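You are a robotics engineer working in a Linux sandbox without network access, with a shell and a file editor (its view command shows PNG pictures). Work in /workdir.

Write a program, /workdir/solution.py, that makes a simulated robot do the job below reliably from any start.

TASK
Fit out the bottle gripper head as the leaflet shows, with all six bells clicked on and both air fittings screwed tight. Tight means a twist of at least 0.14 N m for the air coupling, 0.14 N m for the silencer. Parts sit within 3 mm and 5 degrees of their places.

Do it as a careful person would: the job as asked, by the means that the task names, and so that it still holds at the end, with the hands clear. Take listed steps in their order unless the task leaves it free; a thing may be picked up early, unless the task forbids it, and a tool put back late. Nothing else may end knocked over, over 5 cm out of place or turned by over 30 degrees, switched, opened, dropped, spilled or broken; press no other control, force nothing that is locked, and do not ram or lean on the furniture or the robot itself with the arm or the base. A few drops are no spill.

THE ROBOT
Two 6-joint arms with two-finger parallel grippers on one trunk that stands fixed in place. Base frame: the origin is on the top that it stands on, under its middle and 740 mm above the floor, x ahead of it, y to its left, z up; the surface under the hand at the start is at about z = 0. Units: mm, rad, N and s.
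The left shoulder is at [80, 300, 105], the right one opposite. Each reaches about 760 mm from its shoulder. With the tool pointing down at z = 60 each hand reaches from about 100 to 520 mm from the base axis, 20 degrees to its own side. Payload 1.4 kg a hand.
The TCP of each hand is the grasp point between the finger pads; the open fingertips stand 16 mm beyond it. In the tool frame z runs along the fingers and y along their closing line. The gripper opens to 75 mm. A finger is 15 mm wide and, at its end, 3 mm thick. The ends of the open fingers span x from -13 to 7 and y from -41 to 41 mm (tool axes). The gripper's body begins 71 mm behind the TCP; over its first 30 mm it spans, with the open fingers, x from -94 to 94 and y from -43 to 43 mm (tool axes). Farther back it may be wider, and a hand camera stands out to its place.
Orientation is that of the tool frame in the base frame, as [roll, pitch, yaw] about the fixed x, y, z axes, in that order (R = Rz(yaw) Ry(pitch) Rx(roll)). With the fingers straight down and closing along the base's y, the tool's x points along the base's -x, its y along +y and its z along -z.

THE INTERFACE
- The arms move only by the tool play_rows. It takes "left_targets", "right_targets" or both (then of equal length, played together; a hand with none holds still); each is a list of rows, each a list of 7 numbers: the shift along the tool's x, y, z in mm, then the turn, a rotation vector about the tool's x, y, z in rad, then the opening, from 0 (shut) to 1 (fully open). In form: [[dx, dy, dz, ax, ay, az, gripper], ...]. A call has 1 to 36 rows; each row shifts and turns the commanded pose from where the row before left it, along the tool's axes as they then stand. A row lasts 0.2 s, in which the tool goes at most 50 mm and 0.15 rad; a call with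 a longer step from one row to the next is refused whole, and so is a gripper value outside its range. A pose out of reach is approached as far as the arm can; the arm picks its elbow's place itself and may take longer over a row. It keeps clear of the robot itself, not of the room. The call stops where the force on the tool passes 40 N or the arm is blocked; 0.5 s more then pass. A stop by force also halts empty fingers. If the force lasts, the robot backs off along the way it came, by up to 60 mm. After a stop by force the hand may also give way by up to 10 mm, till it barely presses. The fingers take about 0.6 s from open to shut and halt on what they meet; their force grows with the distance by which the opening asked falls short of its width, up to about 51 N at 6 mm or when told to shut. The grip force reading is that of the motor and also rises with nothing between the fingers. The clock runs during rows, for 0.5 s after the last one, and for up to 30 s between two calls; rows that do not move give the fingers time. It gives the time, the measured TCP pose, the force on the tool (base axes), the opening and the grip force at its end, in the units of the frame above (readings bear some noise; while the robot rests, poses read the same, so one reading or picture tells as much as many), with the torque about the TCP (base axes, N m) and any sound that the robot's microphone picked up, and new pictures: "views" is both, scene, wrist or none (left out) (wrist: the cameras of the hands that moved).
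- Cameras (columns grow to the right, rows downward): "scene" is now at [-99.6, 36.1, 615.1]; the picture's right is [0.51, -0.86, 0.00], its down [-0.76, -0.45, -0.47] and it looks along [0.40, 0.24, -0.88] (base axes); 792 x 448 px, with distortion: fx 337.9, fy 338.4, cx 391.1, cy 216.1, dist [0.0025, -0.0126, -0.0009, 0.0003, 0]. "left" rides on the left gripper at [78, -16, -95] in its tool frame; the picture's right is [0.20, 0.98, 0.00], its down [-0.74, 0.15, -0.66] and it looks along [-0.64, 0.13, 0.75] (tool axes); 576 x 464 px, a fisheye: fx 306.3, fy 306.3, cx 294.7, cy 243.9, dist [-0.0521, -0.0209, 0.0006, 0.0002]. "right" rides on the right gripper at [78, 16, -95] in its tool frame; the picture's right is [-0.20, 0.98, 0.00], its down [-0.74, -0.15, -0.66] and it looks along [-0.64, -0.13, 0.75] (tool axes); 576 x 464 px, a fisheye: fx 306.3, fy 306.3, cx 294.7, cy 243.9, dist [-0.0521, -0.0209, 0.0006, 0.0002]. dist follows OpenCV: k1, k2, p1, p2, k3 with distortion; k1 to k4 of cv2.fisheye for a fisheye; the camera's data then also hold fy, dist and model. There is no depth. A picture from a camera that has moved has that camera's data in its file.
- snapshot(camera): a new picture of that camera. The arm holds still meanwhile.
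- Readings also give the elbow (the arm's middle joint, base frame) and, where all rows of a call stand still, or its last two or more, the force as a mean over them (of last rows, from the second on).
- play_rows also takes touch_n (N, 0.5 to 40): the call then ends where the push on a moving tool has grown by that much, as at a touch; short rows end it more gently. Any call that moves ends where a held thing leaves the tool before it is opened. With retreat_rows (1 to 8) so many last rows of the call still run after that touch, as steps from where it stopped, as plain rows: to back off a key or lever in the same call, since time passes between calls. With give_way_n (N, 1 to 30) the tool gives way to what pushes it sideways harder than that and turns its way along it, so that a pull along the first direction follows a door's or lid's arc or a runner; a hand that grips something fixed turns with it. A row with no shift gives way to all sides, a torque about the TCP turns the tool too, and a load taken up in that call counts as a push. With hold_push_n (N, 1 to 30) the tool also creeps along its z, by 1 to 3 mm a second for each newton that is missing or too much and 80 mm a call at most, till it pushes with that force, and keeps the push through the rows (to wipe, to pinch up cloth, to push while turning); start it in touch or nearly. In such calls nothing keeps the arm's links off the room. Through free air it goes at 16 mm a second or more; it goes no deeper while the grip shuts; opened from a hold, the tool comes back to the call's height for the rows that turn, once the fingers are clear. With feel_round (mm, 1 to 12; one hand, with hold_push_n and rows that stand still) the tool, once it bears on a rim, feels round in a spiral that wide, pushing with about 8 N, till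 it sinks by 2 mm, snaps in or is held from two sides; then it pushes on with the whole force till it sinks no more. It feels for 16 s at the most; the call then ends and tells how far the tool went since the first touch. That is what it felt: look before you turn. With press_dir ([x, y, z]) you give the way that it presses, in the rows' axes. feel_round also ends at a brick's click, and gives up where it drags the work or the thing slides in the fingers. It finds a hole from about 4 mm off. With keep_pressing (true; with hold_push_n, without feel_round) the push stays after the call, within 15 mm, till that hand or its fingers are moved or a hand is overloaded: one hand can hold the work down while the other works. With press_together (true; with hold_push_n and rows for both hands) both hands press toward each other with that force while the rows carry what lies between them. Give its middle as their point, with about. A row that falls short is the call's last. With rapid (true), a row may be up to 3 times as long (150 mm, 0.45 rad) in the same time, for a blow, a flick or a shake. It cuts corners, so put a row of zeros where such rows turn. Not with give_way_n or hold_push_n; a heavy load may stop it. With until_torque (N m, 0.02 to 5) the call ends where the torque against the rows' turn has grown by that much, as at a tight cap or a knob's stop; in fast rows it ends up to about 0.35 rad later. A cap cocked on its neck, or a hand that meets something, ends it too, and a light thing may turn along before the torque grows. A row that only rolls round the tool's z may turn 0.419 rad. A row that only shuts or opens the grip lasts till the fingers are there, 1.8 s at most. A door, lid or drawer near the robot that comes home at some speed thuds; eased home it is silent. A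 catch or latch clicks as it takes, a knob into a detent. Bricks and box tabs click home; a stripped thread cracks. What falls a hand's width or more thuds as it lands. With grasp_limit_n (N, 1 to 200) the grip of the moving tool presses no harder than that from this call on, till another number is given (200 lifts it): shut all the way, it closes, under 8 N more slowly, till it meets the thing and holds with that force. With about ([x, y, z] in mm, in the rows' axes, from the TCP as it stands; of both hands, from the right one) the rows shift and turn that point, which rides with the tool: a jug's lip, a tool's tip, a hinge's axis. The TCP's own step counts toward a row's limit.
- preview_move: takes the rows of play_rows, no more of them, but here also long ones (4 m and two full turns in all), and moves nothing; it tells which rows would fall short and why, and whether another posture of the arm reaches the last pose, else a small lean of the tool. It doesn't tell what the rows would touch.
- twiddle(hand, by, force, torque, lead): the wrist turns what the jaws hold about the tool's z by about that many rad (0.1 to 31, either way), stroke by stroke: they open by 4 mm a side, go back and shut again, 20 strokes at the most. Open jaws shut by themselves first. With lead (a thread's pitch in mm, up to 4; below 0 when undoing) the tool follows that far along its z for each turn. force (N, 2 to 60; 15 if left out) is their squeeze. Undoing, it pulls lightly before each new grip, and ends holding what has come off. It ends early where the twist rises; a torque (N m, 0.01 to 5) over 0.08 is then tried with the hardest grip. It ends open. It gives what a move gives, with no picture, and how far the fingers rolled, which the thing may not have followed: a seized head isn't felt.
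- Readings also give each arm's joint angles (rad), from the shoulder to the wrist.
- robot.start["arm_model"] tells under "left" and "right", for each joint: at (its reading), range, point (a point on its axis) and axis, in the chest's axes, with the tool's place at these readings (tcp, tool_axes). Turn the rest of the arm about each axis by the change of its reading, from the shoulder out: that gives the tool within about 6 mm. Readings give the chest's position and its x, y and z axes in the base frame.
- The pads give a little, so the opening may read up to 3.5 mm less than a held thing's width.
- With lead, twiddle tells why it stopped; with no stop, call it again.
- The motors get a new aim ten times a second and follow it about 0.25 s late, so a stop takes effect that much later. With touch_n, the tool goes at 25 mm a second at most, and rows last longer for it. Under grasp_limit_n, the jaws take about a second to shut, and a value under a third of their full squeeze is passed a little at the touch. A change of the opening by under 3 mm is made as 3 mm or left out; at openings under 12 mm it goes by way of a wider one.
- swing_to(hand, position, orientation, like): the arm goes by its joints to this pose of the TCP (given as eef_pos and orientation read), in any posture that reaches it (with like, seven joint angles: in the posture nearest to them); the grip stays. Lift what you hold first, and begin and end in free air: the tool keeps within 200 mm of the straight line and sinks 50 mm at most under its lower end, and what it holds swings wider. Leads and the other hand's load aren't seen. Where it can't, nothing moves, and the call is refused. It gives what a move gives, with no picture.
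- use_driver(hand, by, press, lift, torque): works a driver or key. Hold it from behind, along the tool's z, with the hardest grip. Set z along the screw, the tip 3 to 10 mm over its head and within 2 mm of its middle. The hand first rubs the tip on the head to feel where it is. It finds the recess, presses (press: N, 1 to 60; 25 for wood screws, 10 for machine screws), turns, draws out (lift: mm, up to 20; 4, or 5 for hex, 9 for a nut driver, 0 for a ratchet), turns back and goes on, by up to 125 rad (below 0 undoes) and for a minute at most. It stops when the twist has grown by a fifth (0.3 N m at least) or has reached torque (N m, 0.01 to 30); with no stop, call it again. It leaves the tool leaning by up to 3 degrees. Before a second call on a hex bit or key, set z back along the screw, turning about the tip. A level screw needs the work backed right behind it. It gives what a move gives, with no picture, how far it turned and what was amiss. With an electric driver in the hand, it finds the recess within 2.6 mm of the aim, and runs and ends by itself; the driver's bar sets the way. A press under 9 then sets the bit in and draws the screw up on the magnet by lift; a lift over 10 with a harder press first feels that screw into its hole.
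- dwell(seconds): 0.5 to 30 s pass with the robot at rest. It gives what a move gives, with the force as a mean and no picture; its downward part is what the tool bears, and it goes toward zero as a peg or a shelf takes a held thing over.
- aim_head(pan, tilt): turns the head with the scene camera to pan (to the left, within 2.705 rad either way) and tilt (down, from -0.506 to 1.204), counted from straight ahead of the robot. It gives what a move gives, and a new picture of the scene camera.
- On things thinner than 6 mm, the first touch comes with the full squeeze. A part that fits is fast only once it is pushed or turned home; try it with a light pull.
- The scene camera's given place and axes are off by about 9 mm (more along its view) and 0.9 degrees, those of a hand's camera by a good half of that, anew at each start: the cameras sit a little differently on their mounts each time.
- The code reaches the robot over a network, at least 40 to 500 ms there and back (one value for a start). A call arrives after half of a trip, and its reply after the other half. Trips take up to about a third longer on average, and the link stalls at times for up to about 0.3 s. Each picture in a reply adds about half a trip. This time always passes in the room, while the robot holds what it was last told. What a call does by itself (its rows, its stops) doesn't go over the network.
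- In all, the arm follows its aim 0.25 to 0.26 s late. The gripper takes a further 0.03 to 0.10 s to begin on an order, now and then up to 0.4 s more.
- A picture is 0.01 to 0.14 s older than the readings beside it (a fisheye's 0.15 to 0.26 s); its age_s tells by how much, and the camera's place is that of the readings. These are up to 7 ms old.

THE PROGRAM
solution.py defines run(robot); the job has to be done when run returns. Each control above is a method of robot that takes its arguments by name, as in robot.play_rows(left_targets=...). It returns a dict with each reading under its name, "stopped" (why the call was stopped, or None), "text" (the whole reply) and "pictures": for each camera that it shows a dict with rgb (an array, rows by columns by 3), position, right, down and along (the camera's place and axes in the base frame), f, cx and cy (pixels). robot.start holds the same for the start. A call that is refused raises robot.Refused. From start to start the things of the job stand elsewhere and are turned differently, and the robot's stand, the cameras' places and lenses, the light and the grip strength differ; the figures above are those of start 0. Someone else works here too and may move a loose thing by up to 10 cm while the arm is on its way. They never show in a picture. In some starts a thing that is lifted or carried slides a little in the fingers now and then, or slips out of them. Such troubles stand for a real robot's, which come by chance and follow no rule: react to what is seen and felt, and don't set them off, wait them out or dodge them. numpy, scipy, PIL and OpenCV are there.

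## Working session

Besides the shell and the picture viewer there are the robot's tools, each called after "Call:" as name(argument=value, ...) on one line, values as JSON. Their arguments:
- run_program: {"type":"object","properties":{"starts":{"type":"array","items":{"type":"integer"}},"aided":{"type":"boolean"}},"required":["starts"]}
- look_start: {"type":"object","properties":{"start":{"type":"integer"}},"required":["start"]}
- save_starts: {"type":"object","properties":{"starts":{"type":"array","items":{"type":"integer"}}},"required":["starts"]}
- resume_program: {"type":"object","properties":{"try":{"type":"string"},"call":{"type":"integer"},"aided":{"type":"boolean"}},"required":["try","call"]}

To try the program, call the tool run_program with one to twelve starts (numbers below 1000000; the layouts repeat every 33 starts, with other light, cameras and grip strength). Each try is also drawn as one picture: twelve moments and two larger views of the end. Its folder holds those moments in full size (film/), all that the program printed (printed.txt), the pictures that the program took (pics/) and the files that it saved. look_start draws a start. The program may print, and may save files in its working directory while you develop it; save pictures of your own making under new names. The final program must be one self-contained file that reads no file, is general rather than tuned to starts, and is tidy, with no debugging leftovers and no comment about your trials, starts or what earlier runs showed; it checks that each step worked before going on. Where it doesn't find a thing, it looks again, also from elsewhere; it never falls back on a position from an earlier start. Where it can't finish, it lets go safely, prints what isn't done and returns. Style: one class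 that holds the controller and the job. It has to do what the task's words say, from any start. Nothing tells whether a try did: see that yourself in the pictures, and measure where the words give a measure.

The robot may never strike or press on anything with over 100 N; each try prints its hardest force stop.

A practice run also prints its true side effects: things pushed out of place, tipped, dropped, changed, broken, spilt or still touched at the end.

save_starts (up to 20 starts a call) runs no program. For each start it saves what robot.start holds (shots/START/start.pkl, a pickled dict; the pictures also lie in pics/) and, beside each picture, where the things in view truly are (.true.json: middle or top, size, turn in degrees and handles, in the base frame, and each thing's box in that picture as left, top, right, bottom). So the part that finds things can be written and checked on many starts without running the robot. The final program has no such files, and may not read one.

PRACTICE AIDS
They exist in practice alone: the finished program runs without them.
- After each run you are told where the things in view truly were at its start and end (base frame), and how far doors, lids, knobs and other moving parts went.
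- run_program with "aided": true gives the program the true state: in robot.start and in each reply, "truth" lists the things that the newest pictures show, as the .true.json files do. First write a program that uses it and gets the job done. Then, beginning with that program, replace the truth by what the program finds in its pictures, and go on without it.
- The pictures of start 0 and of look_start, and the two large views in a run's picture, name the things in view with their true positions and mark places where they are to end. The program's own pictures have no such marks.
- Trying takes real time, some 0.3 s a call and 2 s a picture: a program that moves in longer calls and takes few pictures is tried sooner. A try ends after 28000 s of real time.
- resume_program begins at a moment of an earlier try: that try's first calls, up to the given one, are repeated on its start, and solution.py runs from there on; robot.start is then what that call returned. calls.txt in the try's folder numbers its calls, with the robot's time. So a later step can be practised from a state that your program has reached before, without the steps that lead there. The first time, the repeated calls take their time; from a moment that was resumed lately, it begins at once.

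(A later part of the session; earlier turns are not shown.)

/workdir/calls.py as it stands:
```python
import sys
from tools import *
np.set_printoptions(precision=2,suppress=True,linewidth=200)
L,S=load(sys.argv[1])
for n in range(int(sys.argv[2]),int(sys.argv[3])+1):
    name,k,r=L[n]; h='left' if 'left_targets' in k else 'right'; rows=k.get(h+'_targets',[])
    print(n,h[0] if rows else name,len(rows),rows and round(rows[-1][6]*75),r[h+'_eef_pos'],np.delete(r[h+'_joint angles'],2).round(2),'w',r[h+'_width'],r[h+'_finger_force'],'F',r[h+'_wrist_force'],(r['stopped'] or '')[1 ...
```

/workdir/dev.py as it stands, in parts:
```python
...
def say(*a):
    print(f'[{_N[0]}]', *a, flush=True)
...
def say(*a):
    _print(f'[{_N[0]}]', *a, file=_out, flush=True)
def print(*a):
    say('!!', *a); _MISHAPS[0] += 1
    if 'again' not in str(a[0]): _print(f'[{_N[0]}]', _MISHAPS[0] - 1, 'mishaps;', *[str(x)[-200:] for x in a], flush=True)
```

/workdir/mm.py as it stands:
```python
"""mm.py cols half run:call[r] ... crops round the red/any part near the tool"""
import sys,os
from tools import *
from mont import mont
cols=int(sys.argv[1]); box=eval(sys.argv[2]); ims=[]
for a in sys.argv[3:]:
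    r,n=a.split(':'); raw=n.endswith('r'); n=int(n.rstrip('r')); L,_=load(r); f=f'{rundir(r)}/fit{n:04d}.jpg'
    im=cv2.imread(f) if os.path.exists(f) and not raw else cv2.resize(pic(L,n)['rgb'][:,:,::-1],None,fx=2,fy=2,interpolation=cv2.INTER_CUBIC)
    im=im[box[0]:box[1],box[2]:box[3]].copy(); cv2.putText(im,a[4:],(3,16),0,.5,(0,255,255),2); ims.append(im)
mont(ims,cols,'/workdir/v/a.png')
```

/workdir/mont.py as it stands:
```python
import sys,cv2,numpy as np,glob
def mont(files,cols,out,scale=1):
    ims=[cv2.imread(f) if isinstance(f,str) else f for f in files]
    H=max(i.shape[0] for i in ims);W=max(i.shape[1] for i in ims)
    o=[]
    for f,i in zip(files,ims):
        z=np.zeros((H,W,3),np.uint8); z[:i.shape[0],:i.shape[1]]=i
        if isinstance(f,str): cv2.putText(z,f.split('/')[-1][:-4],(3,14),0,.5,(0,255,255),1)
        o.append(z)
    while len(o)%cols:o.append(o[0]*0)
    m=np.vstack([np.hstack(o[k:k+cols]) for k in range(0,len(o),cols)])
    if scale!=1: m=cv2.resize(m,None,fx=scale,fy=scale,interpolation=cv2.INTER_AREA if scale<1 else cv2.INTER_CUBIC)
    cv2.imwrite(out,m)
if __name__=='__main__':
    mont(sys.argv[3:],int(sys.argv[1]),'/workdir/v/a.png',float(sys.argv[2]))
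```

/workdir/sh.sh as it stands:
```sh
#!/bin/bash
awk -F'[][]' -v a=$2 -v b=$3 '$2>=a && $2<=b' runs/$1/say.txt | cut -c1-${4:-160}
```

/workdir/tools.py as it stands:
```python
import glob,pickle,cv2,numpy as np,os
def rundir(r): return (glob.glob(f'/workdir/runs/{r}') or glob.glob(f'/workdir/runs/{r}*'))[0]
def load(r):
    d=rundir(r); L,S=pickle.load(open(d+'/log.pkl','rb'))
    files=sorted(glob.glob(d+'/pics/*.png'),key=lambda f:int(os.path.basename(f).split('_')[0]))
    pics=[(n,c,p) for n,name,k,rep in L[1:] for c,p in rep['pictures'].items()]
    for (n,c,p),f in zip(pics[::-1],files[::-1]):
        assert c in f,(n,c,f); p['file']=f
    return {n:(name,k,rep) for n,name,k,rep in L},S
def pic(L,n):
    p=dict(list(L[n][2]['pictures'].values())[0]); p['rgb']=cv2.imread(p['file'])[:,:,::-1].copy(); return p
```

View /workdir/v/a.png

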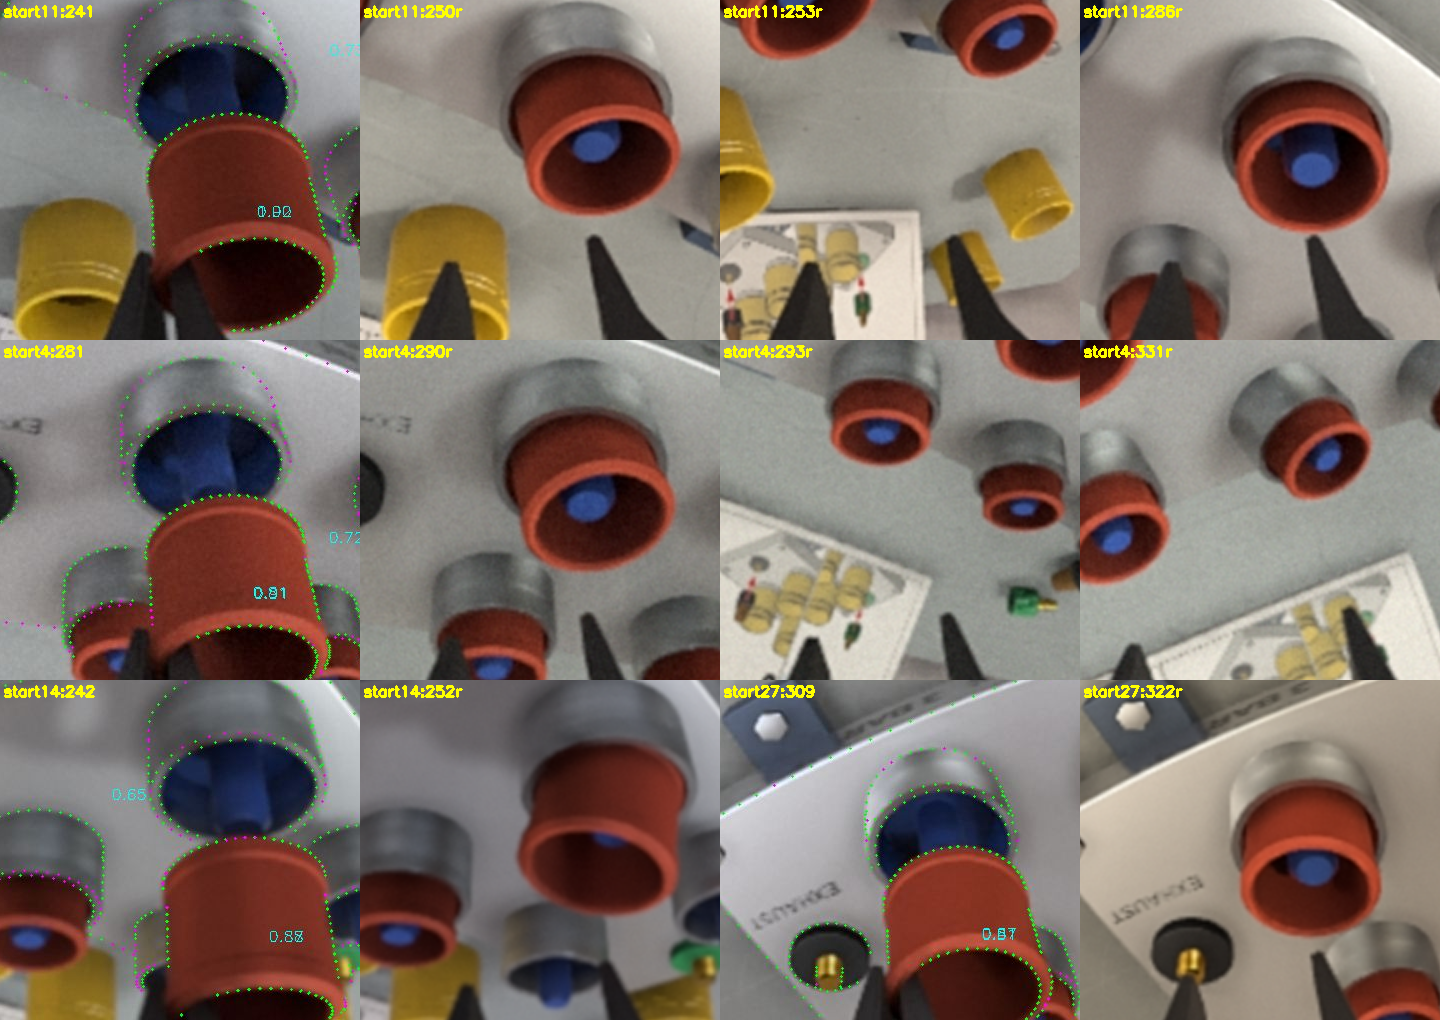

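```bash
cd /workdir && cat > st2.py <<'E'
import sys,glob,re,numpy as np
np.set_printoptions(precision=1,suppress=True,linewidth=200)
num=lambda s:[float(x) for x in re.findall(r'-?\d+\.?\d*(?:e-?\d+)?',s)]
want=sys.argv[1]
for run in sys.argv[2:]:
    E=[]
    for d in sorted(glob.glob(f'runs/{run}_*')):
        cur=None
        for l in open(d+'/say.txt'):
            m=re.match(r'\[(\d+)\] (\w+) (left|right) cost.*lean (\d+)',l)
            if m: cur=dict(kind=m[2],hand=m[3],lean=int(m[4]),at=d[10:]+':'+m[1],low=[],felt=0,sits=None,over=None,held=None); E.append(cur)
            elif cur:
                b=l.split(']',1)[-1]
                if ' lower off' in b: cur['low'].append(num(b)[2])
                if ' over off' in b and not cur['over']: cur['over']=num(b)[:3]
                if ' felt off' in b: cur['felt']+=1; cur['feltoff']=num(b)[:3]
                if b.startswith('   held') and not cur['low']: cur['held']=num(b)[-6:]
                if b.startswith('   sits') and cur['sits'] is None: cur['sits']=num(b)
    E=[e for e in E if e['kind']==want and e['low']]
    print(run,len(E),'felt',sum(e['felt']>0 for e in E))
    if want!='pin':
        z=np.array([e['sits'][3] for e in E if e['sits'] and len(e['sits'])>5]); print(' sits z',np.sort(z))
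    for e in E:
        if e['felt']: print('  ',e['at'],e['hand'],e['lean'],'over',e['over'],'low',e['low'],'felt',e['felt'],e['feltoff'])
E
python3 st2.py sleeve 018 021; python3 st2.py coupling 021; python3 st2.py silencer 021; python3 st2.py bell 021; python3 st2.py pin 021
```

```text
018 63 felt 5
 sits z [-0.7 -0.6 -0.6 -0.6 -0.6 -0.5 -0.5 -0.5 -0.5 -0.5 -0.5 -0.4 -0.4 -0.3 -0.3 -0.2 -0.2 -0.2 -0.2 -0.1 -0.1 -0.1 -0.1 -0.1 -0.1 -0.1 -0.1 -0.1 -0.   0.   0.   0.   0.1  0.1  0.1  0.1  0.1  0.1  0.2
  0.2  0.2  0.2  0.3  0.3  0.3  0.3  0.4  0.4  0.4  0.4  0.5  0.5  0.5  0.5  0.5  0.5  0.5  0.5  0.5  0.7  0.8  1.1  9.7]
   tart0:227 right 29 over [-0.4, -0.0, -2.9] low [15.6, 15.8] felt 1 [-0.8, -0.0, -1.0]
   tart2:226 left 9 over [-0.8, 0.3, 0.8] low [20.1, 19.8, 8.4, 3.7] felt 1 [3.5, -2.2, 19.7]
   tart2:256 right 29 over [0.6, -0.0, 1.9] low [19.3, 18.6, 17.3, 17.0] felt 2 [0.1, 0.2, -0.1]
   tart6:156 right 20 over [0.9, 0.3, -1.4] low [20.1, 19.4] felt 1 [-1.6, 0.9, 0.7]
   tart8:233 right 29 over [0.2, 0.4, 0.0] low [18.0, 18.5] felt 1 [-0.5, -0.7, -0.1]
021 67 felt 8
 sits z [-0.7 -0.6 -0.6 -0.6 -0.5 -0.5 -0.5 -0.5 -0.4 -0.3 -0.3 -0.3 -0.3 -0.3 -0.3 -0.2 -0.2 -0.2 -0.2 -0.2 -0.2 -0.2 -0.1 -0.1 -0.1 -0.1 -0.1 -0.1 -0.1 -0.1 -0.  -0.   0.1  0.1  0.1  0.1  0.1  0.1  0.2
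  0.2  0.2  0.2  0.2  0.3  0.3  0.3  0.3  0.3  0.4  0.4  0.4  0.5  0.7  0.7  0.7  0.7  0.8  0.9  2.3  2.5  2.5  3.2  3.8  4.4  5.4  7.7  9.4]
   tart10:179 right 9 over [-0.4, -0.3, 1.0] low [19.1, 18.1] felt 1 [-0.7, 0.9, -0.6]
   tart14:222 right 29 over [-0.2, -0.5, 2.3] low [18.5, 18.5, 18.5, 18.1] felt 2 [1.9, -4.6, 7.6]
   tart14:332 right 29 over [-1.0, 0.4, 0.7] low [16.8, 18.2] felt 1 [0.4, -0.7, -0.1]
   tart15:366 left 20 over [0.4, 0.6, 0.9] low [16.3, 15.4] felt 1 [2.7, 6.0, 6.9]
   tart16:246 right 29 over [-0.8, 0.2, 1.2] low [18.8, 18.3] felt 1 [1.2, -1.2, 7.5]
   tart27:297 right 9 over [-0.5, 0.8, 0.6] low [18.5, 17.3, 16.3, 14.6, 14.6] felt 1 [0.9, -1.9, 4.2]
   tart7:243 right 20 over [0.4, 0.5, 0.7] low [18.9, 18.7] felt 1 [0.4, -0.5, 0.8]
   tart7:265 right 29 over [0.1, -0.4, -1.8] low [18.1, 17.2] felt 1 [0.6, 0.5, 0.1]
021 7 felt 1
 sits z [-1.1 -0.7 -0.4 -0.3 -0.3 -0.2 -0. ]
   tart9:558 right 9 over [-1.0, 0.1, -1.2] low [10.3, 10.0, 4.2] felt 1 [-1.0, 0.7, 9.2]
021 7 felt 1
 sits z [-1.  -0.7 -0.6 -0.4 -0.3  0.1  0.5]
   tart9:652 right 9 over [0.5, 0.2, 1.5] low [10.2, 9.9, 3.5] felt 1 [-2.2, 0.7, 9.3]
021 42 felt 0
 sits z [-0.1  0.   0.   0.   0.1  0.1  0.1  0.1  0.2  0.2  0.2  0.2  0.2  0.2  0.2  0.3  0.3  0.3  0.3  0.3  0.3  0.3  0.4  0.4  0.4  0.4  0.4  0.4  0.4  0.4  0.4  0.5  0.5  0.5  0.5  0.6  0.6  0.6  0.6
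  0.7  0.8  1. ]
021 70 felt 0
```

```bash
cd /workdir && ./sh.sh 021_start17 108 152 150; ./sh.sh 021_start15 88 108 150;  ./sh.sh 021_start15 218 250 150; ./sh.sh 021_start7 296 435 130 | grep -v search
```

```text
[117] pin right cost -10.1 [381. -98.  -1.] 0 -> [-41.26   0.     0.  ] lean 20 t 223.7
[120]   pick (0.95, array([-0.94,  0.32,  1.23]))
[123]   grip 12.5 58.8 [-0.17 -0.26 -0.4 ]
[128]   plate [ 0.46 -0.48 -0.06]
[128]   held [0.59, 0.88] [ 1.82  0.2   0.04  0.1  -3.89 -0.06]
[128] !! Trying again: a pin lies amiss in the fingers
[134]   held [0.91, 0.93] [-0.07 -0.08  0.15  0.01  0.11 -0.  ]
[136]    down off [ 0.1 -0.6  1.4] [ 0.  -0.1  0. ] F [-0.2, -1.0, 0.7] Mz 0.02 w 12.5 58.7  T
[138] pin right cost -10.1 [ 377. -115.    0.] 0 -> [-41.26   0.     0.  ] lean 20 t 255.2
[142]   pick (0.96, array([-0.82, -0.54,  0.19]))
[145]   grip 12.5 58.6 [ 1.48 -0.02  1.29]
[150]   plate [-0.4   0.1  -0.11]
[150]   held [0.63, 0.9] [ 1.39  0.24  0.26  0.14 -4.28 -0.11]
[150] !! Trying again: a pin lies amiss in the fingers
[89]    over off [ 0.2 -0.6 -2.5] [-0.6  0.3 -0.1] F [1.4, 1.1, 0.1] Mz -0.01 w 12.7 58.6  
[90]    lower off [-0.9  0.5  2.4] [0.1 0.  0.1] F [0.0, 1.7, 0.0] Mz 0.01 w 12.7 59.4  
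[95]   sits 1.0 0.0
[95] pin right cost -10.1 [ 446. -166.    0.] 0 -> [-41.26   0.     0.  ] lean 20 t 195.3
[99]   pick (0.96, array([-1.84,  3.01,  0.99]))
[102]   grip 12.7 59.0 [ 0.5   0.5  -0.19]
[107]   plate [-0.61  0.51 -0.34]
[107]   held [0.54, 0.92] [ 2.17  0.04 -0.31 -0.23 -4.35  0.14]
[107] !! Trying again: a pin lies amiss in the fingers
[223]   held [0.89, 0.92] [-0.07 -0.04 -0.14  0.01  0.09 -0.  ]
[225]    down off [0.3 0.6 2.2] [-0.1  0.1 -0. ] F [-0.5, 0.2, 2.1] Mz -0.03 w 12.7 59.1  T
[227] pin right cost -10.1 [ 381. -114.    0.] 0 -> [-41.26   0.     0.  ] lean 20 t 379.2
[231]   pick (0.96, array([-0.74,  0.36,  0.53]))
[234]   grip 12.7 59.2 [-0.16 -0.55  0.44]
[239]   plate [-1.16  0.87 -0.01]
[239]   held [0.63, 0.91] [ 1.76  0.03 -0.01  0.07 -3.42 -0.04]
[241]    over off [ 0.  -0.8  0.6] [-0.3  0.1 -0. ] F [-0.9, -2.7, -0.6] Mz 0.0 w 12.4 58.8  
[242]    lower off [ 0.7 -0.6  1.7] [-0.6  0.2  0. ] F [1.4, 2.9, 1.8] Mz 0.0 w 12.4 59.1  
[247]   sits 1.0 0.0
[247] pin right cost 0.1 [ 479. -255.    0.] 1 -> [204. -66.  33.] lean 9 t 404.7
[300]   plate [-0.09  0.64  0.32]
[300]   held [0.74, 0.89] [-4.73 -0.23 -3.23 -1.68 -0.33  1.96]
[302]    over off [0.4 0.5 2.2] [-0.1 -0.2  0.4] F [-1.2, -0.4, 0.6] Mz 0.0 w 4.7 25.6  
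[303]    lower off [ 0.1 -0.2  9.7] [-0.2  0.  -0. ] F [-0.1, -0.4, 0.4] Mz 0.01 w 4.7 25.3  
[304]    lower off [-0.2 -0.2  3.8] [-0.2  0.1 -0. ] F [-0.7, 0.1, 1.8] Mz -0.03 w 4.7 26.0  
[309]   sits (0.8, array([ 0.52,  0.02,  4.39, -2.32,  2.77, -0.  ]))
[312]   sits (0.72, array([ 0.79,  0.2 ,  4.3 , -1.74,  2.56, -0.  ]))
[312] !! Trying again: a sleeve does not sit fast in its place
[321]   tumbled sleeve None (np.float64(0.5735294117647058), array([ 381.33, -204.36,   43.19]), np.float64(38.41148988428609))
[360] sleeve right cost 38.4 [ 789. -417.    1.] 0 -> [ 417. -439.   34.] lean 60 t 618.5
[364]   pick (0.92, array([-0.55,  2.05,  0.08]))
[370]   grip 22.4 0.1 [-8.4   4.29 -1.92]
[370] !! Trying again: the fingers missed a sleeve
[389]   tumbled sleeve False (np.float64(1.0), array([ 365.3 , -209.8 ,   43.48]), np.float64(11.985733262182936))
[389] sleeve right cost 2.3 [ 365. -210.   43.] 11 -> [ 388. -443.   42.] lean 3 t 675.0
[392]   pick (0.84, array([-5.51, -3.49, -1.2 ]))
[395]   grip 36.9 59.9 [ 0.75  0.55 -0.26]
[395] !! Trying again: the fingers missed a sleeve
[401] sleeve right cost 44.9 [ 788. -415.    1.] 0 -> [ 418. -441.   36.] lean 61 t 693.5
[404]   pick (0.95, array([5.49, 7.69, 0.92]))
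[404] sleeve right cost 2.6 [ 360. -213.   42.] 6 -> [ 391. -442.   40.] lean 4 t 702.2
[408]   pick (0.9, array([-0.14,  1.29, -4.23]))
[411]   grip 36.2 60.1 [-0.84 -0.71  0.25]
[411] !! Trying again: the fingers missed a sleeve
[417] sleeve right cost 6.2 [ 360. -212.   38.] 0 -> [ 391. -444.   39.] lean 0 t 722.6
[420]   pick (0.88, array([ 0.15, -0.92, -0.84]))
[423]   grip 35.8 60.2 [-0.96  0.63  0.41]
[423] !! Trying again: the fingers missed a sleeve
[429] sleeve right cost 51.1 [ 794. -408.    2.] 0 -> [ 417. -439.   33.] lean 61 t 743.5
[432]   pick (0.97, array([-1.38,  2.18, -0.47]))
[433] stopped: stopped in row 4 (right hand): the force on the tool passed its limit at 40 N (the readings are from after the stop
[433] !! Trying again: a move was stopped: stopped in row 4 (right hand): the force on the tool passed its limit at 40 N (the read
```

```bash
cd /workdir && cat x9.py; head -40 runs/020_start5/say.txt | cut -c1-150; ./sh.sh 018_start7 205 240 140
```

```text
def experiment(job):
    job.find_workplace(); hand='right'; job.take_over(hand)
    for shut in (2.5, 0, 3.5):
      for height in (33, 31, 29):
        for k in (2, 4, 5):
            PART['sleeve'].upright.shut=shut; PART['sleeve'].upright.height=height
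            opts=[(job.grips(hand,t),t) for t in job.things if t.kind=='sleeve' and standing(t.pose)]
            (c,T),t=min(opts,key=lambda o:o[0][0][k]); how=PART['sleeve'].upright
            if not np.isfinite(c[k]): continue
            try:
                if not job.pick(errand(0,hand,t,how,T[k],T[k])): continue
                w=job.reply[hand+'_width'],job.reply[hand+'_finger_force']
                A=job.tool(hand); job.move(hand,[above(A,30)]); job.see_held(job.look(hand)); job.move(hand,[above(A,-8)]); job.glide(hand,[above(A,-15)],4,touch_n=5)
                rest=job.tool(hand)@job.held.pose; B=job.tool(hand)
                job.let_go(hand,16,30); job.grip(hand,0); stuck=job.holding(hand)
                say('RESULT',shut,height,LEANS[k],w,'STUCK' if stuck else 'free')
                if stuck:
                    job.move(hand,[above(B,-2)]); job.grip(hand,30); job.move(hand,[B@pose((0,8,0))]); job.move(hand,[above(B,30)]); job.grip(hand,0); say('still',job.holding(hand))
                    if job.holding(hand): return
                t.pose=pose(rest[:3,3]*[1,1,0]); job.things.append(t)
            except RuntimeError as e:
                say('ERR',e); job.recover()
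[20]   pick (0.95, array([-1.08, -4.59,  2.79]))
[24]   grip 4.9 18.6 [-0.91  0.91  0.01]
[27]   held [0.82, 0.94] [-3.02  0.07 -1.42 -1.36  2.12  0.21]
[32] RESULT 2.5 33 0.0 (4.9, 17.9) free
[36]   pick (0.84, array([-0.12,  1.04,  1.11]))
[39]   grip 4.4 13.1 [0.26 1.36 0.56]
[42]   held [0.84, 0.91] [ 0.17  0.04 -1.33 -1.02 -0.76  0.6 ]
[47] RESULT 2.5 33 0.35 (4.4, 12.7) free
[51]   pick (0.87, array([0.42, 0.39, 2.9 ]))
[54]   grip 4.5 14.4 [-0.02 -0.58  0.35]
[57]   held [0.93, 0.97] [-0.35  0.07 -0.5  -0.57 -0.29  0.33]
[62] RESULT 2.5 33 0.52 (4.5, 14.0) free
[66]   pick (0.96, array([ 0.42, -0.01,  3.04]))
[69]   grip 4.8 54.2 [-0.31 -0.11 -0.35]
[72]   held [0.82, 0.94] [-2.53 -0.21 -1.14 -0.93  1.98  0.15]
[77] RESULT 2.5 31 0.0 (5.1, 17.2) free
[81]   pick (0.85, array([1.16, 0.51, 2.47]))
[84]   grip 4.7 15.1 [-0.83 -1.93  0.13]
[87]   held [0.81, 0.93] [-0.66  0.06 -1.2  -1.   -2.1   0.65]
[92] RESULT 2.5 31 0.35 (4.8, 14.5) free
[96]   pick (0.82, array([0.59, 1.32, 2.75]))
[99]   grip 4.8 54.6 [ 0.14 -1.2   0.76]
[102]   held [0.69, 0.96] [-0.05 -0.14 -1.51 -1.43 -2.61  1.39]
[107] RESULT 2.5 31 0.52 (4.9, 17.2) free
[111]   pick (0.94, array([0.29, 0.2 , 3.08]))
[115]   grip 5.9 27.1 [-1.06  0.16  0.12]
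[118]   held [0.63, 0.89] [-3.63 -0.31 -1.28 -2.27  4.18  0.22]
[123] RESULT 2.5 29 0.0 (5.9, 27.2) free
[127]   pick (0.85, array([ 0.69, -0.28,  2.97]))
[130]   grip 4.9 16.1 [-0.41 -0.5  -0.26]
[133]   held [0.89, 0.93] [-0.48 -0.01 -0.66 -0.81 -0.02  0.32]
[138] RESULT 2.5 29 0.35 (4.9, 15.9) free
[142]   pick (0.88, array([-0.02,  0.13,  3.11]))
[145]   grip 5.1 21.6 [-0.43 -1.41  1.59]
[148]   held [0.77, 0.93] [-0.46 -0.31 -1.06 -1.23 -2.33  1.2 ]
[153] RESULT 2.5 29 0.52 (5.2, 22.3) free
[157]   pick (0.96, array([0.7 , 0.7 , 2.71]))
[160]   grip 4.3 54.3 [-0.61  0.86 -0.26]
[163]   held [0.67, 0.9] [-1.82  0.34 -1.43 -1.86  2.95  0.11]
[168] RESULT 0 33 0.0 (4.3, 53.8) free
[205]    lower off [-0.2  0.4  4.1] [ 0.1 -0.1 -0.1] F [0.1, -0.1, 1.9] Mz -0.02 w 4.6 60.1  
[208]   sits (0.76, array([ 0.25,  0.49, -0.36, -0.17,  0.28,  0.  ]))
[208] sleeve right cost -7.8 [ 585. -329.   -1.] 0 -> [41.26 82.52  0.  ] lean 20 t 305.8
[212]   pick (0.97, array([ 0.49, -0.16,  1.13]))
[215]   grip 4.0 60.2 [-0.08  0.33 -0.86]
[220]   plate [0.05 0.54 0.11]
[220]   held [0.72, 0.93] [ 0.24  0.32 -2.1  -1.84 -0.16  1.09]
[222]    over off [0.  0.7 1.8] [-0.  -0.1  0.4] F [-0.7, -0.3, -0.2] Mz -0.01 w 3.9 60.5  
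[223]    lower off [-0.  -0.  16.6] [-0.2  0.2  0.1] F [-1.2, -1.5, -1.2] Mz 0.02 w 3.9 60.0  T
[224]    lower off [ 0.2 -0.9  4.2] [-0.3 -0.2 -0.3] F [0.7, -1.2, 1.4] Mz 0.0 w 3.9 60.1  
[227]   sits (0.27, array([ 0.49,  0.11,  9.66, -0.23,  0.76, -0.  ]))
[227]   NOT SEATED? sleeve True
[227] sleeve right cost -6.0 [ 591. -109.   -1.] 0 -> [-41.26 -82.52   0.  ] lean 29 t 331.1
[231]   pick (0.75, array([-0.47,  2.04,  1.32]))
[237]   grip 12.2 60.0 [-0.94  0.72  0.85]
[237] !! Trying again: the fingers missed a sleeve
[240] sleeve right cost -5.6 [ 626. -419.    0.] 0 -> [-41.26 -82.52   0.  ] lean 29 t 350.1
```

```bash
cd /workdir && grep -h "RESULT\|still\|ERR" runs/020_*/say.txt | cut -d' ' -f2- | tr '\n' ';'; echo; rm -f v/a.png; python3 mm.py 3 "(160,620,360,820)" 018_start7:220r 018_start7:227r 018_start7:231r 021_start7:300r 021_start7:309r 021_start17:128r; python3 calls.py 021_start14 243 251;  python3 calls.py 021_start11 244 249
```

```text
RESULT 2.5 33 0.0 (4.9, 17.9) free;RESULT 2.5 33 0.35 (4.4, 12.7) free;RESULT 2.5 33 0.52 (4.5, 14.0) free;RESULT 2.5 31 0.0 (5.1, 17.2) free;RESULT 2.5 31 0.35 (4.8, 14.5) free;RESULT 2.5 31 0.52 (4.9, 17.2) free;RESULT 2.5 29 0.0 (5.9, 27.2) free;RESULT 2.5 29 0.35 (4.9, 15.9) free;RESULT 2.5 29 0.52 (5.2, 22.3) free;RESULT 0 33 0.0 (4.3, 53.8) free;RESULT 0 33 0.35 (4.0, 54.2) free;RESULT 0 33 0.52 (4.0, 53.7) free;RESULT 0 31 0.0 (5.1, 53.9) free;RESULT 0 31 0.35 (6.0, 0.4) free;RESULT 0 31 0.52 (4.4, 54.3) free;RESULT 0 29 0.0 (6.2, 53.9) free;RESULT 0 29 0.35 (5.5, 54.3) free;RESULT 0 29 0.52 (4.9, 54.3) free;RESULT 3.5 33 0.0 (5.5, 12.9) free;RESULT 3.5 33 0.35 (4.8, 7.8) free;RESULT 3.5 33 0.52 (4.9, 8.8) free;RESULT 3.5 31 0.0 (5.5, 12.5) free;RESULT 3.5 31 0.35 (4.9, 8.2) free;RESULT 3.5 31 0.52 (5.1, 13.2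) free;RESULT 3.5 29 0.0 (5.9, 17.0) free;RESULT 3.5 29 0.35 (5.5, 13.1) free;RESULT 3.5 29 0.52 (5.1, 12.4) free;RESULT 2.5 33 0.0 (4.7, 19.3) free;RESULT 2.5 33 0.35 (4.1, 14.4) free;RESULT 2.5 33 0.52 (4.3, 20.4) free;RESULT 2.5 31 0.0 (6.0, 36.2) free;RESULT 2.5 31 0.35 (4.5, 18.9) free;RESULT 2.5 31 0.52 (4.2, 19.8) free;RESULT 2.5 29 0.0 (6.0, 35.2) free;RESULT 2.5 29 0.35 (5.0, 24.7) free;RESULT 2.5 29 0.52 (4.8, 25.3) free;RESULT 0 33 0.0 (4.7, 60.4) free;RESULT 0 33 0.35 (3.9, 60.2) free;RESULT 0 33 0.52 (3.6, 59.8) free;RESULT 0 31 0.0 (5.0, 60.5) free;RESULT 0 31 0.35 (3.9, 60.1) free;RESULT 0 31 0.52 (4.6, 59.9) free;RESULT 0 29 0.0 (5.2, 60.2) free;RESULT 0 29 0.35 (4.8, 59.9) free;RESULT 0 29 0.52 (4.6, 60.2) free;RESULT 3.5 33 0.0 (4.1, 59.5) free;RESULT 3.5 33 0.35 (3.9, 59.9) free;RESULT 3.5 33 0.52 (5.0, 11.8) free;RESULT 3.5 31 0.0 (5.0, 14.2) free;RESULT 3.5 31 0.35 (3.6, 59.9) free;RESULT 3.5 31 0.52 (4.8, 13.3) free;RESULT 3.5 29 0.0 (6.0, 52.7) free;RESULT 3.5 29 0.35 (4.8, 13.9) free;RESULT 3.5 29 0.52 (5.4, 19.0) free;
243 r 1 2 [278.4, 129.9, 115.0] [1.13 0.57 1.16 0.95 1.66 0.05] w 4.5 19.0 F [0.7, 2.8, 0.9]  
244 r 1 2 [277.7, 132.0, 112.0] [1.13 0.56 1.18 0.93 1.66 0.06] w 4.5 19.4 F [0.1, 2.7, 0.4]  
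245 r 6 2 [277.8, 132.4, 95.2] [1.13 0.56 1.25 0.85 1.66 0.06] w 4.5 19.2 F [-0.1, -1.7, -0.4] (right hand): the force on the tool changed by as muc 
246 r 4 2 [278.4, 132.2, 94.8] [1.13 0.56 1.25 0.85 1.66 0.06] w 4.5 18.9 F [-1.0, -2.0, -1.6] (right hand): the force on the tool changed by as muc 
247 r 4 2 [280.1, 128.0, 84.1] [1.12 0.54 1.34 0.78 1.66 0.04] w 4.9 21.2 F [-0.5, -1.7, 2.6] (right hand): it sank and bears again, or is held fro 
248 r 1 13 [279.6, 128.0, 83.9] [1.12 0.54 1.34 0.78 1.66 0.04] w 13.0 0.0 F [0.1, 0.1, 0.3]  
249 r 1 13 [280.0, 128.6, 89.8] [1.12 0.54 1.31 0.8  1.66 0.04] w 13.0 0.2 F [-0.5, -1.7, -0.3]  
250 r 1 27 [279.8, 128.7, 91.7] [1.13 0.54 1.3  0.81 1.66 0.04] w 27.0 0.0 F [-0.1, -2.2, -0.5]  
251 r 2 27 [280.1, 128.4, 122.8] [1.12 0.55 1.17 0.94 1.66 0.04] w 27.0 0.0 F [-0.9, -1.3, -1.0]  
244 r 5 2 [359.3, -15.8, 88.9] [ 0.78  0.42  1.45  0.96  1.6  -0.05] w 4.4 25.0 F [-1.9, -1.4, -0.6]  
245 r 2 2 [359.0, -15.6, 81.4] [ 0.78  0.42  1.48  0.92  1.6  -0.05] w 4.4 24.7 F [0.9, 0.8, 1.3]  
246 r 1 13 [359.7, -16.4, 80.9] [ 0.78  0.42  1.48  0.92  1.6  -0.05] w 13.3 0.1 F [-0.5, -0.7, -0.5]  
247 r 1 13 [360.3, -16.0, 86.3] [ 0.78  0.43  1.45  0.95  1.6  -0.05] w 13.3 0.1 F [-0.8, -1.0, -0.8]  
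248 r 1 27 [361.0, -17.0, 86.8] [ 0.78  0.42  1.45  0.95  1.61 -0.05] w 27.4 0.1 F [0.7, 0.8, -0.9]  
249 r 2 27 [360.4, -17.4, 118.1] [ 0.78  0.42  1.34  1.07  1.61 -0.05] w 27.4 0.0 F [-0.4, 0.0, -1.2]  
```

View /workdir/v/a.png

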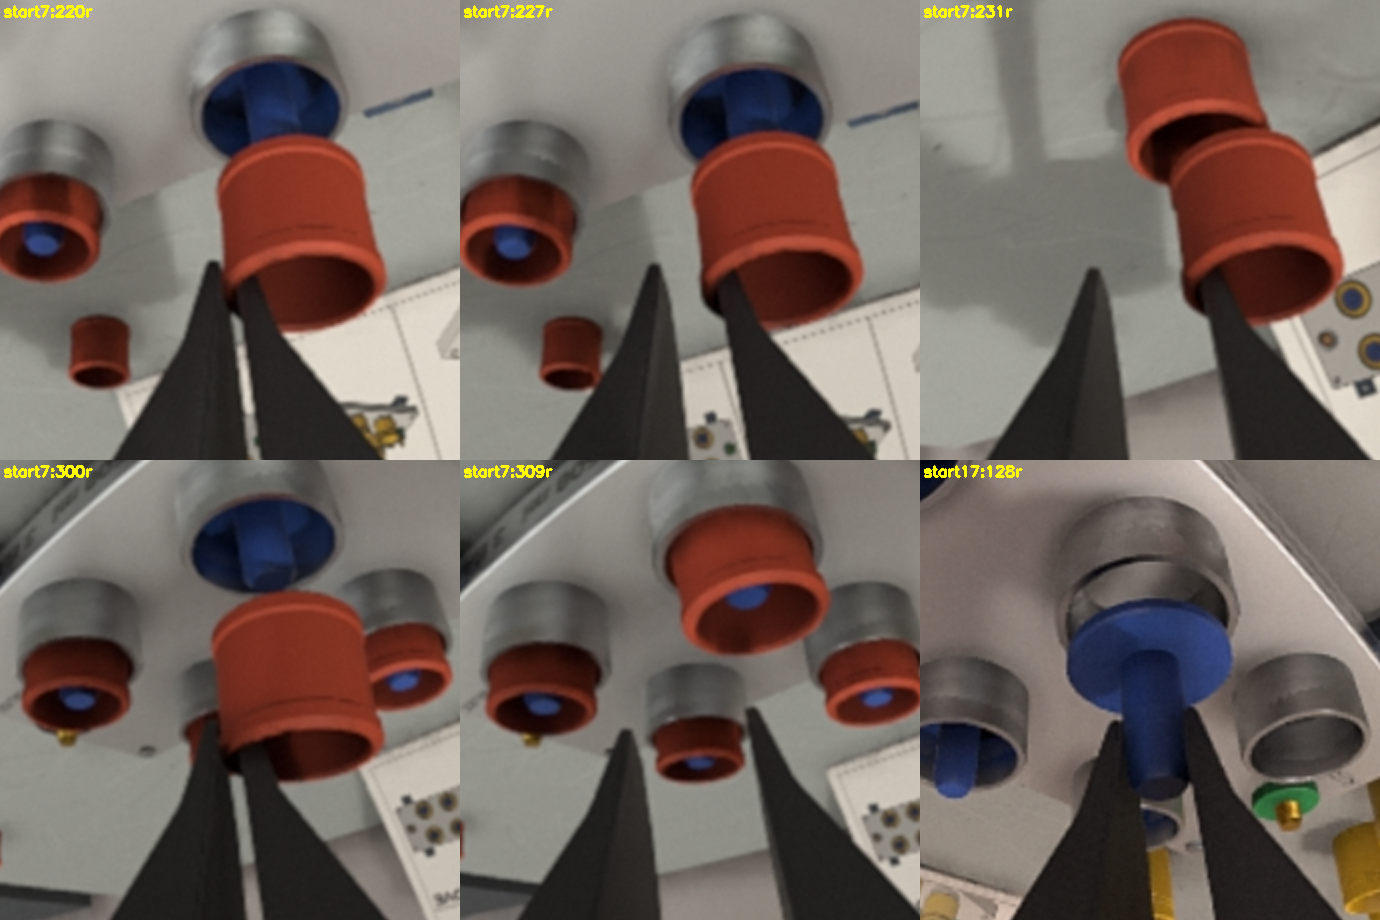

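```bash
cd /workdir && grep -n -A2 '"sleeve": Record' src_bak*/a_head.py | cut -c1-190; python3 - <<'E'
import re,glob,numpy as np
num=lambda s:[float(x) for x in re.findall(r'-?\d+\.?\d*(?:e-?\d+)?',s)]
np.set_printoptions(precision=1,suppress=True,linewidth=200)
for run in ('018','021'):
  R={}
  for d in sorted(glob.glob(f'runs/{run}_*')):
    cur=None
    for l in open(d+'/say.txt'):
        m=re.match(r'\[(\d+)\] (\w+) (left|right) cost.*\] (\d+) -> .*lean (\d+)',l)
        if m: cur=(m[2],m[3],int(m[5])) if int(m[4])<10 else None
        elif cur and ']   held' in l and 'None' not in l:
            R.setdefault((cur[0],cur[2]),[]).append(np.array(num(l)[-6:])*([1,1,1,1,1,1] if cur[1]=='right' else [1,-1,1,-1,1,-1])); cur=None
  for k in sorted(R):
    if len(R[k])>3 and k[0] in('pin','sleeve'): print(run,k,len(R[k]),np.mean(R[k],0),np.std(R[k],0))
E
```

```text
src_bak1/a_head.py:90:    "sleeve": Record(radius=19, height=34, mark=(17, 20), grip=(29, 17), width=37.5, shut=29, squeeze=200,
src_bak1/a_head.py-91-                     seat=39.0, depth=32, lying=(1.571, 19.0)),
src_bak1/a_head.py-92-    "bell": Record(radius=27, height=50, mark=(25, 29), grip=(36, 25), width=53.5, shut=0, squeeze=200,
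--
src_bak2/a_head.py:90:    "sleeve": Record(radius=19, height=34, mark=(17, 20), grip=(29, 17), width=37.5, shut=28,
src_bak2/a_head.py-91-                     seat=39.0, rest=0.0, depth=32, lying=(1.571, 19.0)),
src_bak2/a_head.py-92-    "bell": Record(radius=27, height=50, mark=(25, 29), grip=(36, 25), width=53.0, shut=0,
--
src_bak3/a_head.py:94:    "sleeve": Record(radius=19, height=34, mark=(17, 20), grip=(29, 17), width=37.5, shut=28,
src_bak3/a_head.py-95-                     seat=39.0, rest=0.0, depth=32, lying=(1.571, 19.0)),
src_bak3/a_head.py-96-    "bell": Record(radius=27, height=50, mark=(25, 29), grip=(36, 25), width=53.0, shut=0,
--
src_bak4/a_head.py:100:    "sleeve": Record(radius=19, height=34, mark=(17, 20), upright=grasp(32, 5.0, aside=15.8), across=grasp(17, 37.5, shut=22),
src_bak4/a_head.py-101-                     seat=39.0, rest=5.0, depth=32, lying=(1.571, 19.0)),
src_bak4/a_head.py-102-    "bell": Record(radius=27, height=50, mark=(25, 29), upright=grasp(36, 53.0), across=grasp(25, 53.0),
--
src_bak5/a_head.py:103:    "sleeve": Record(radius=19, height=34, mark=(17, 20), upright=grasp(33, 5.0, aside=15.8, shut=2.5),
src_bak5/a_head.py-104-                     across=grasp(17, 37.5, shut=22, squash=0.6),
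src_bak5/a_head.py-105-                     seat=39.0, rest=5.0, depth=32, lying=(1.571, 19.0)),
018 ('pin', 0) 5 [ 0.5  0.2 -0.6  0.  -0.3 -0. ] [0.7 0.2 1.  0.1 0.6 0. ]
018 ('pin', 9) 44 [ 1.   0.1  0.1  0.1 -1.6 -0. ] [0.6 0.2 0.6 0.3 1.4 0.1]
018 ('pin', 20) 14 [ 1.6  0.2  0.1  0.1 -3.5 -0.1] [0.7 0.2 0.6 0.3 1.2 0.2]
018 ('pin', 29) 10 [ 1.7  0.4 -0.5  0.2 -4.4 -0.3] [0.8 0.2 0.7 0.3 1.5 0.3]
018 ('pin', 38) 8 [ 1.9  0.2 -1.7  0.3 -5.2 -0.4] [0.6 0.2 1.3 0.2 0.5 0.3]
018 ('sleeve', 9) 39 [-1.1  0.2 -1.2 -2.7  1.   0.9] [0.7 0.2 0.8 0.6 0.9 0.2]
018 ('sleeve', 20) 17 [-0.5  0.4 -1.  -1.7 -0.2  1.1] [1.  0.3 1.  0.3 0.8 0.3]
018 ('sleeve', 29) 8 [ 0.2  0.3 -0.4 -1.1 -0.1  1. ] [0.5 0.3 0.8 0.6 0.7 0.6]
021 ('pin', 9) 53 [ 0.8  0.2 -0.   0.  -1.4 -0. ] [0.7 0.2 0.5 0.2 1.5 0.1]
021 ('pin', 20) 27 [ 1.7  0.2  0.1 -0.  -3.8  0. ] [0.7 0.1 0.3 0.2 1.2 0.1]
021 ('pin', 29) 5 [ 1.8  0.3 -1.4  0.4 -4.8 -0.4] [0.3 0.1 1.1 0.1 0.4 0.1]
021 ('sleeve', 9) 43 [-1.   0.3 -1.2 -2.1  0.9  0.7] [0.7 0.2 0.6 0.8 0.8 0.2]
021 ('sleeve', 20) 15 [-0.7  0.5 -1.  -1.2 -0.1  0.7] [0.8 0.3 1.  0.5 0.4 0.4]
021 ('sleeve', 29) 9 [-0.8  0.2 -0.7 -1.3  0.1  1.3] [1.6 0.3 1.2 0.5 0.6 0.6]
```

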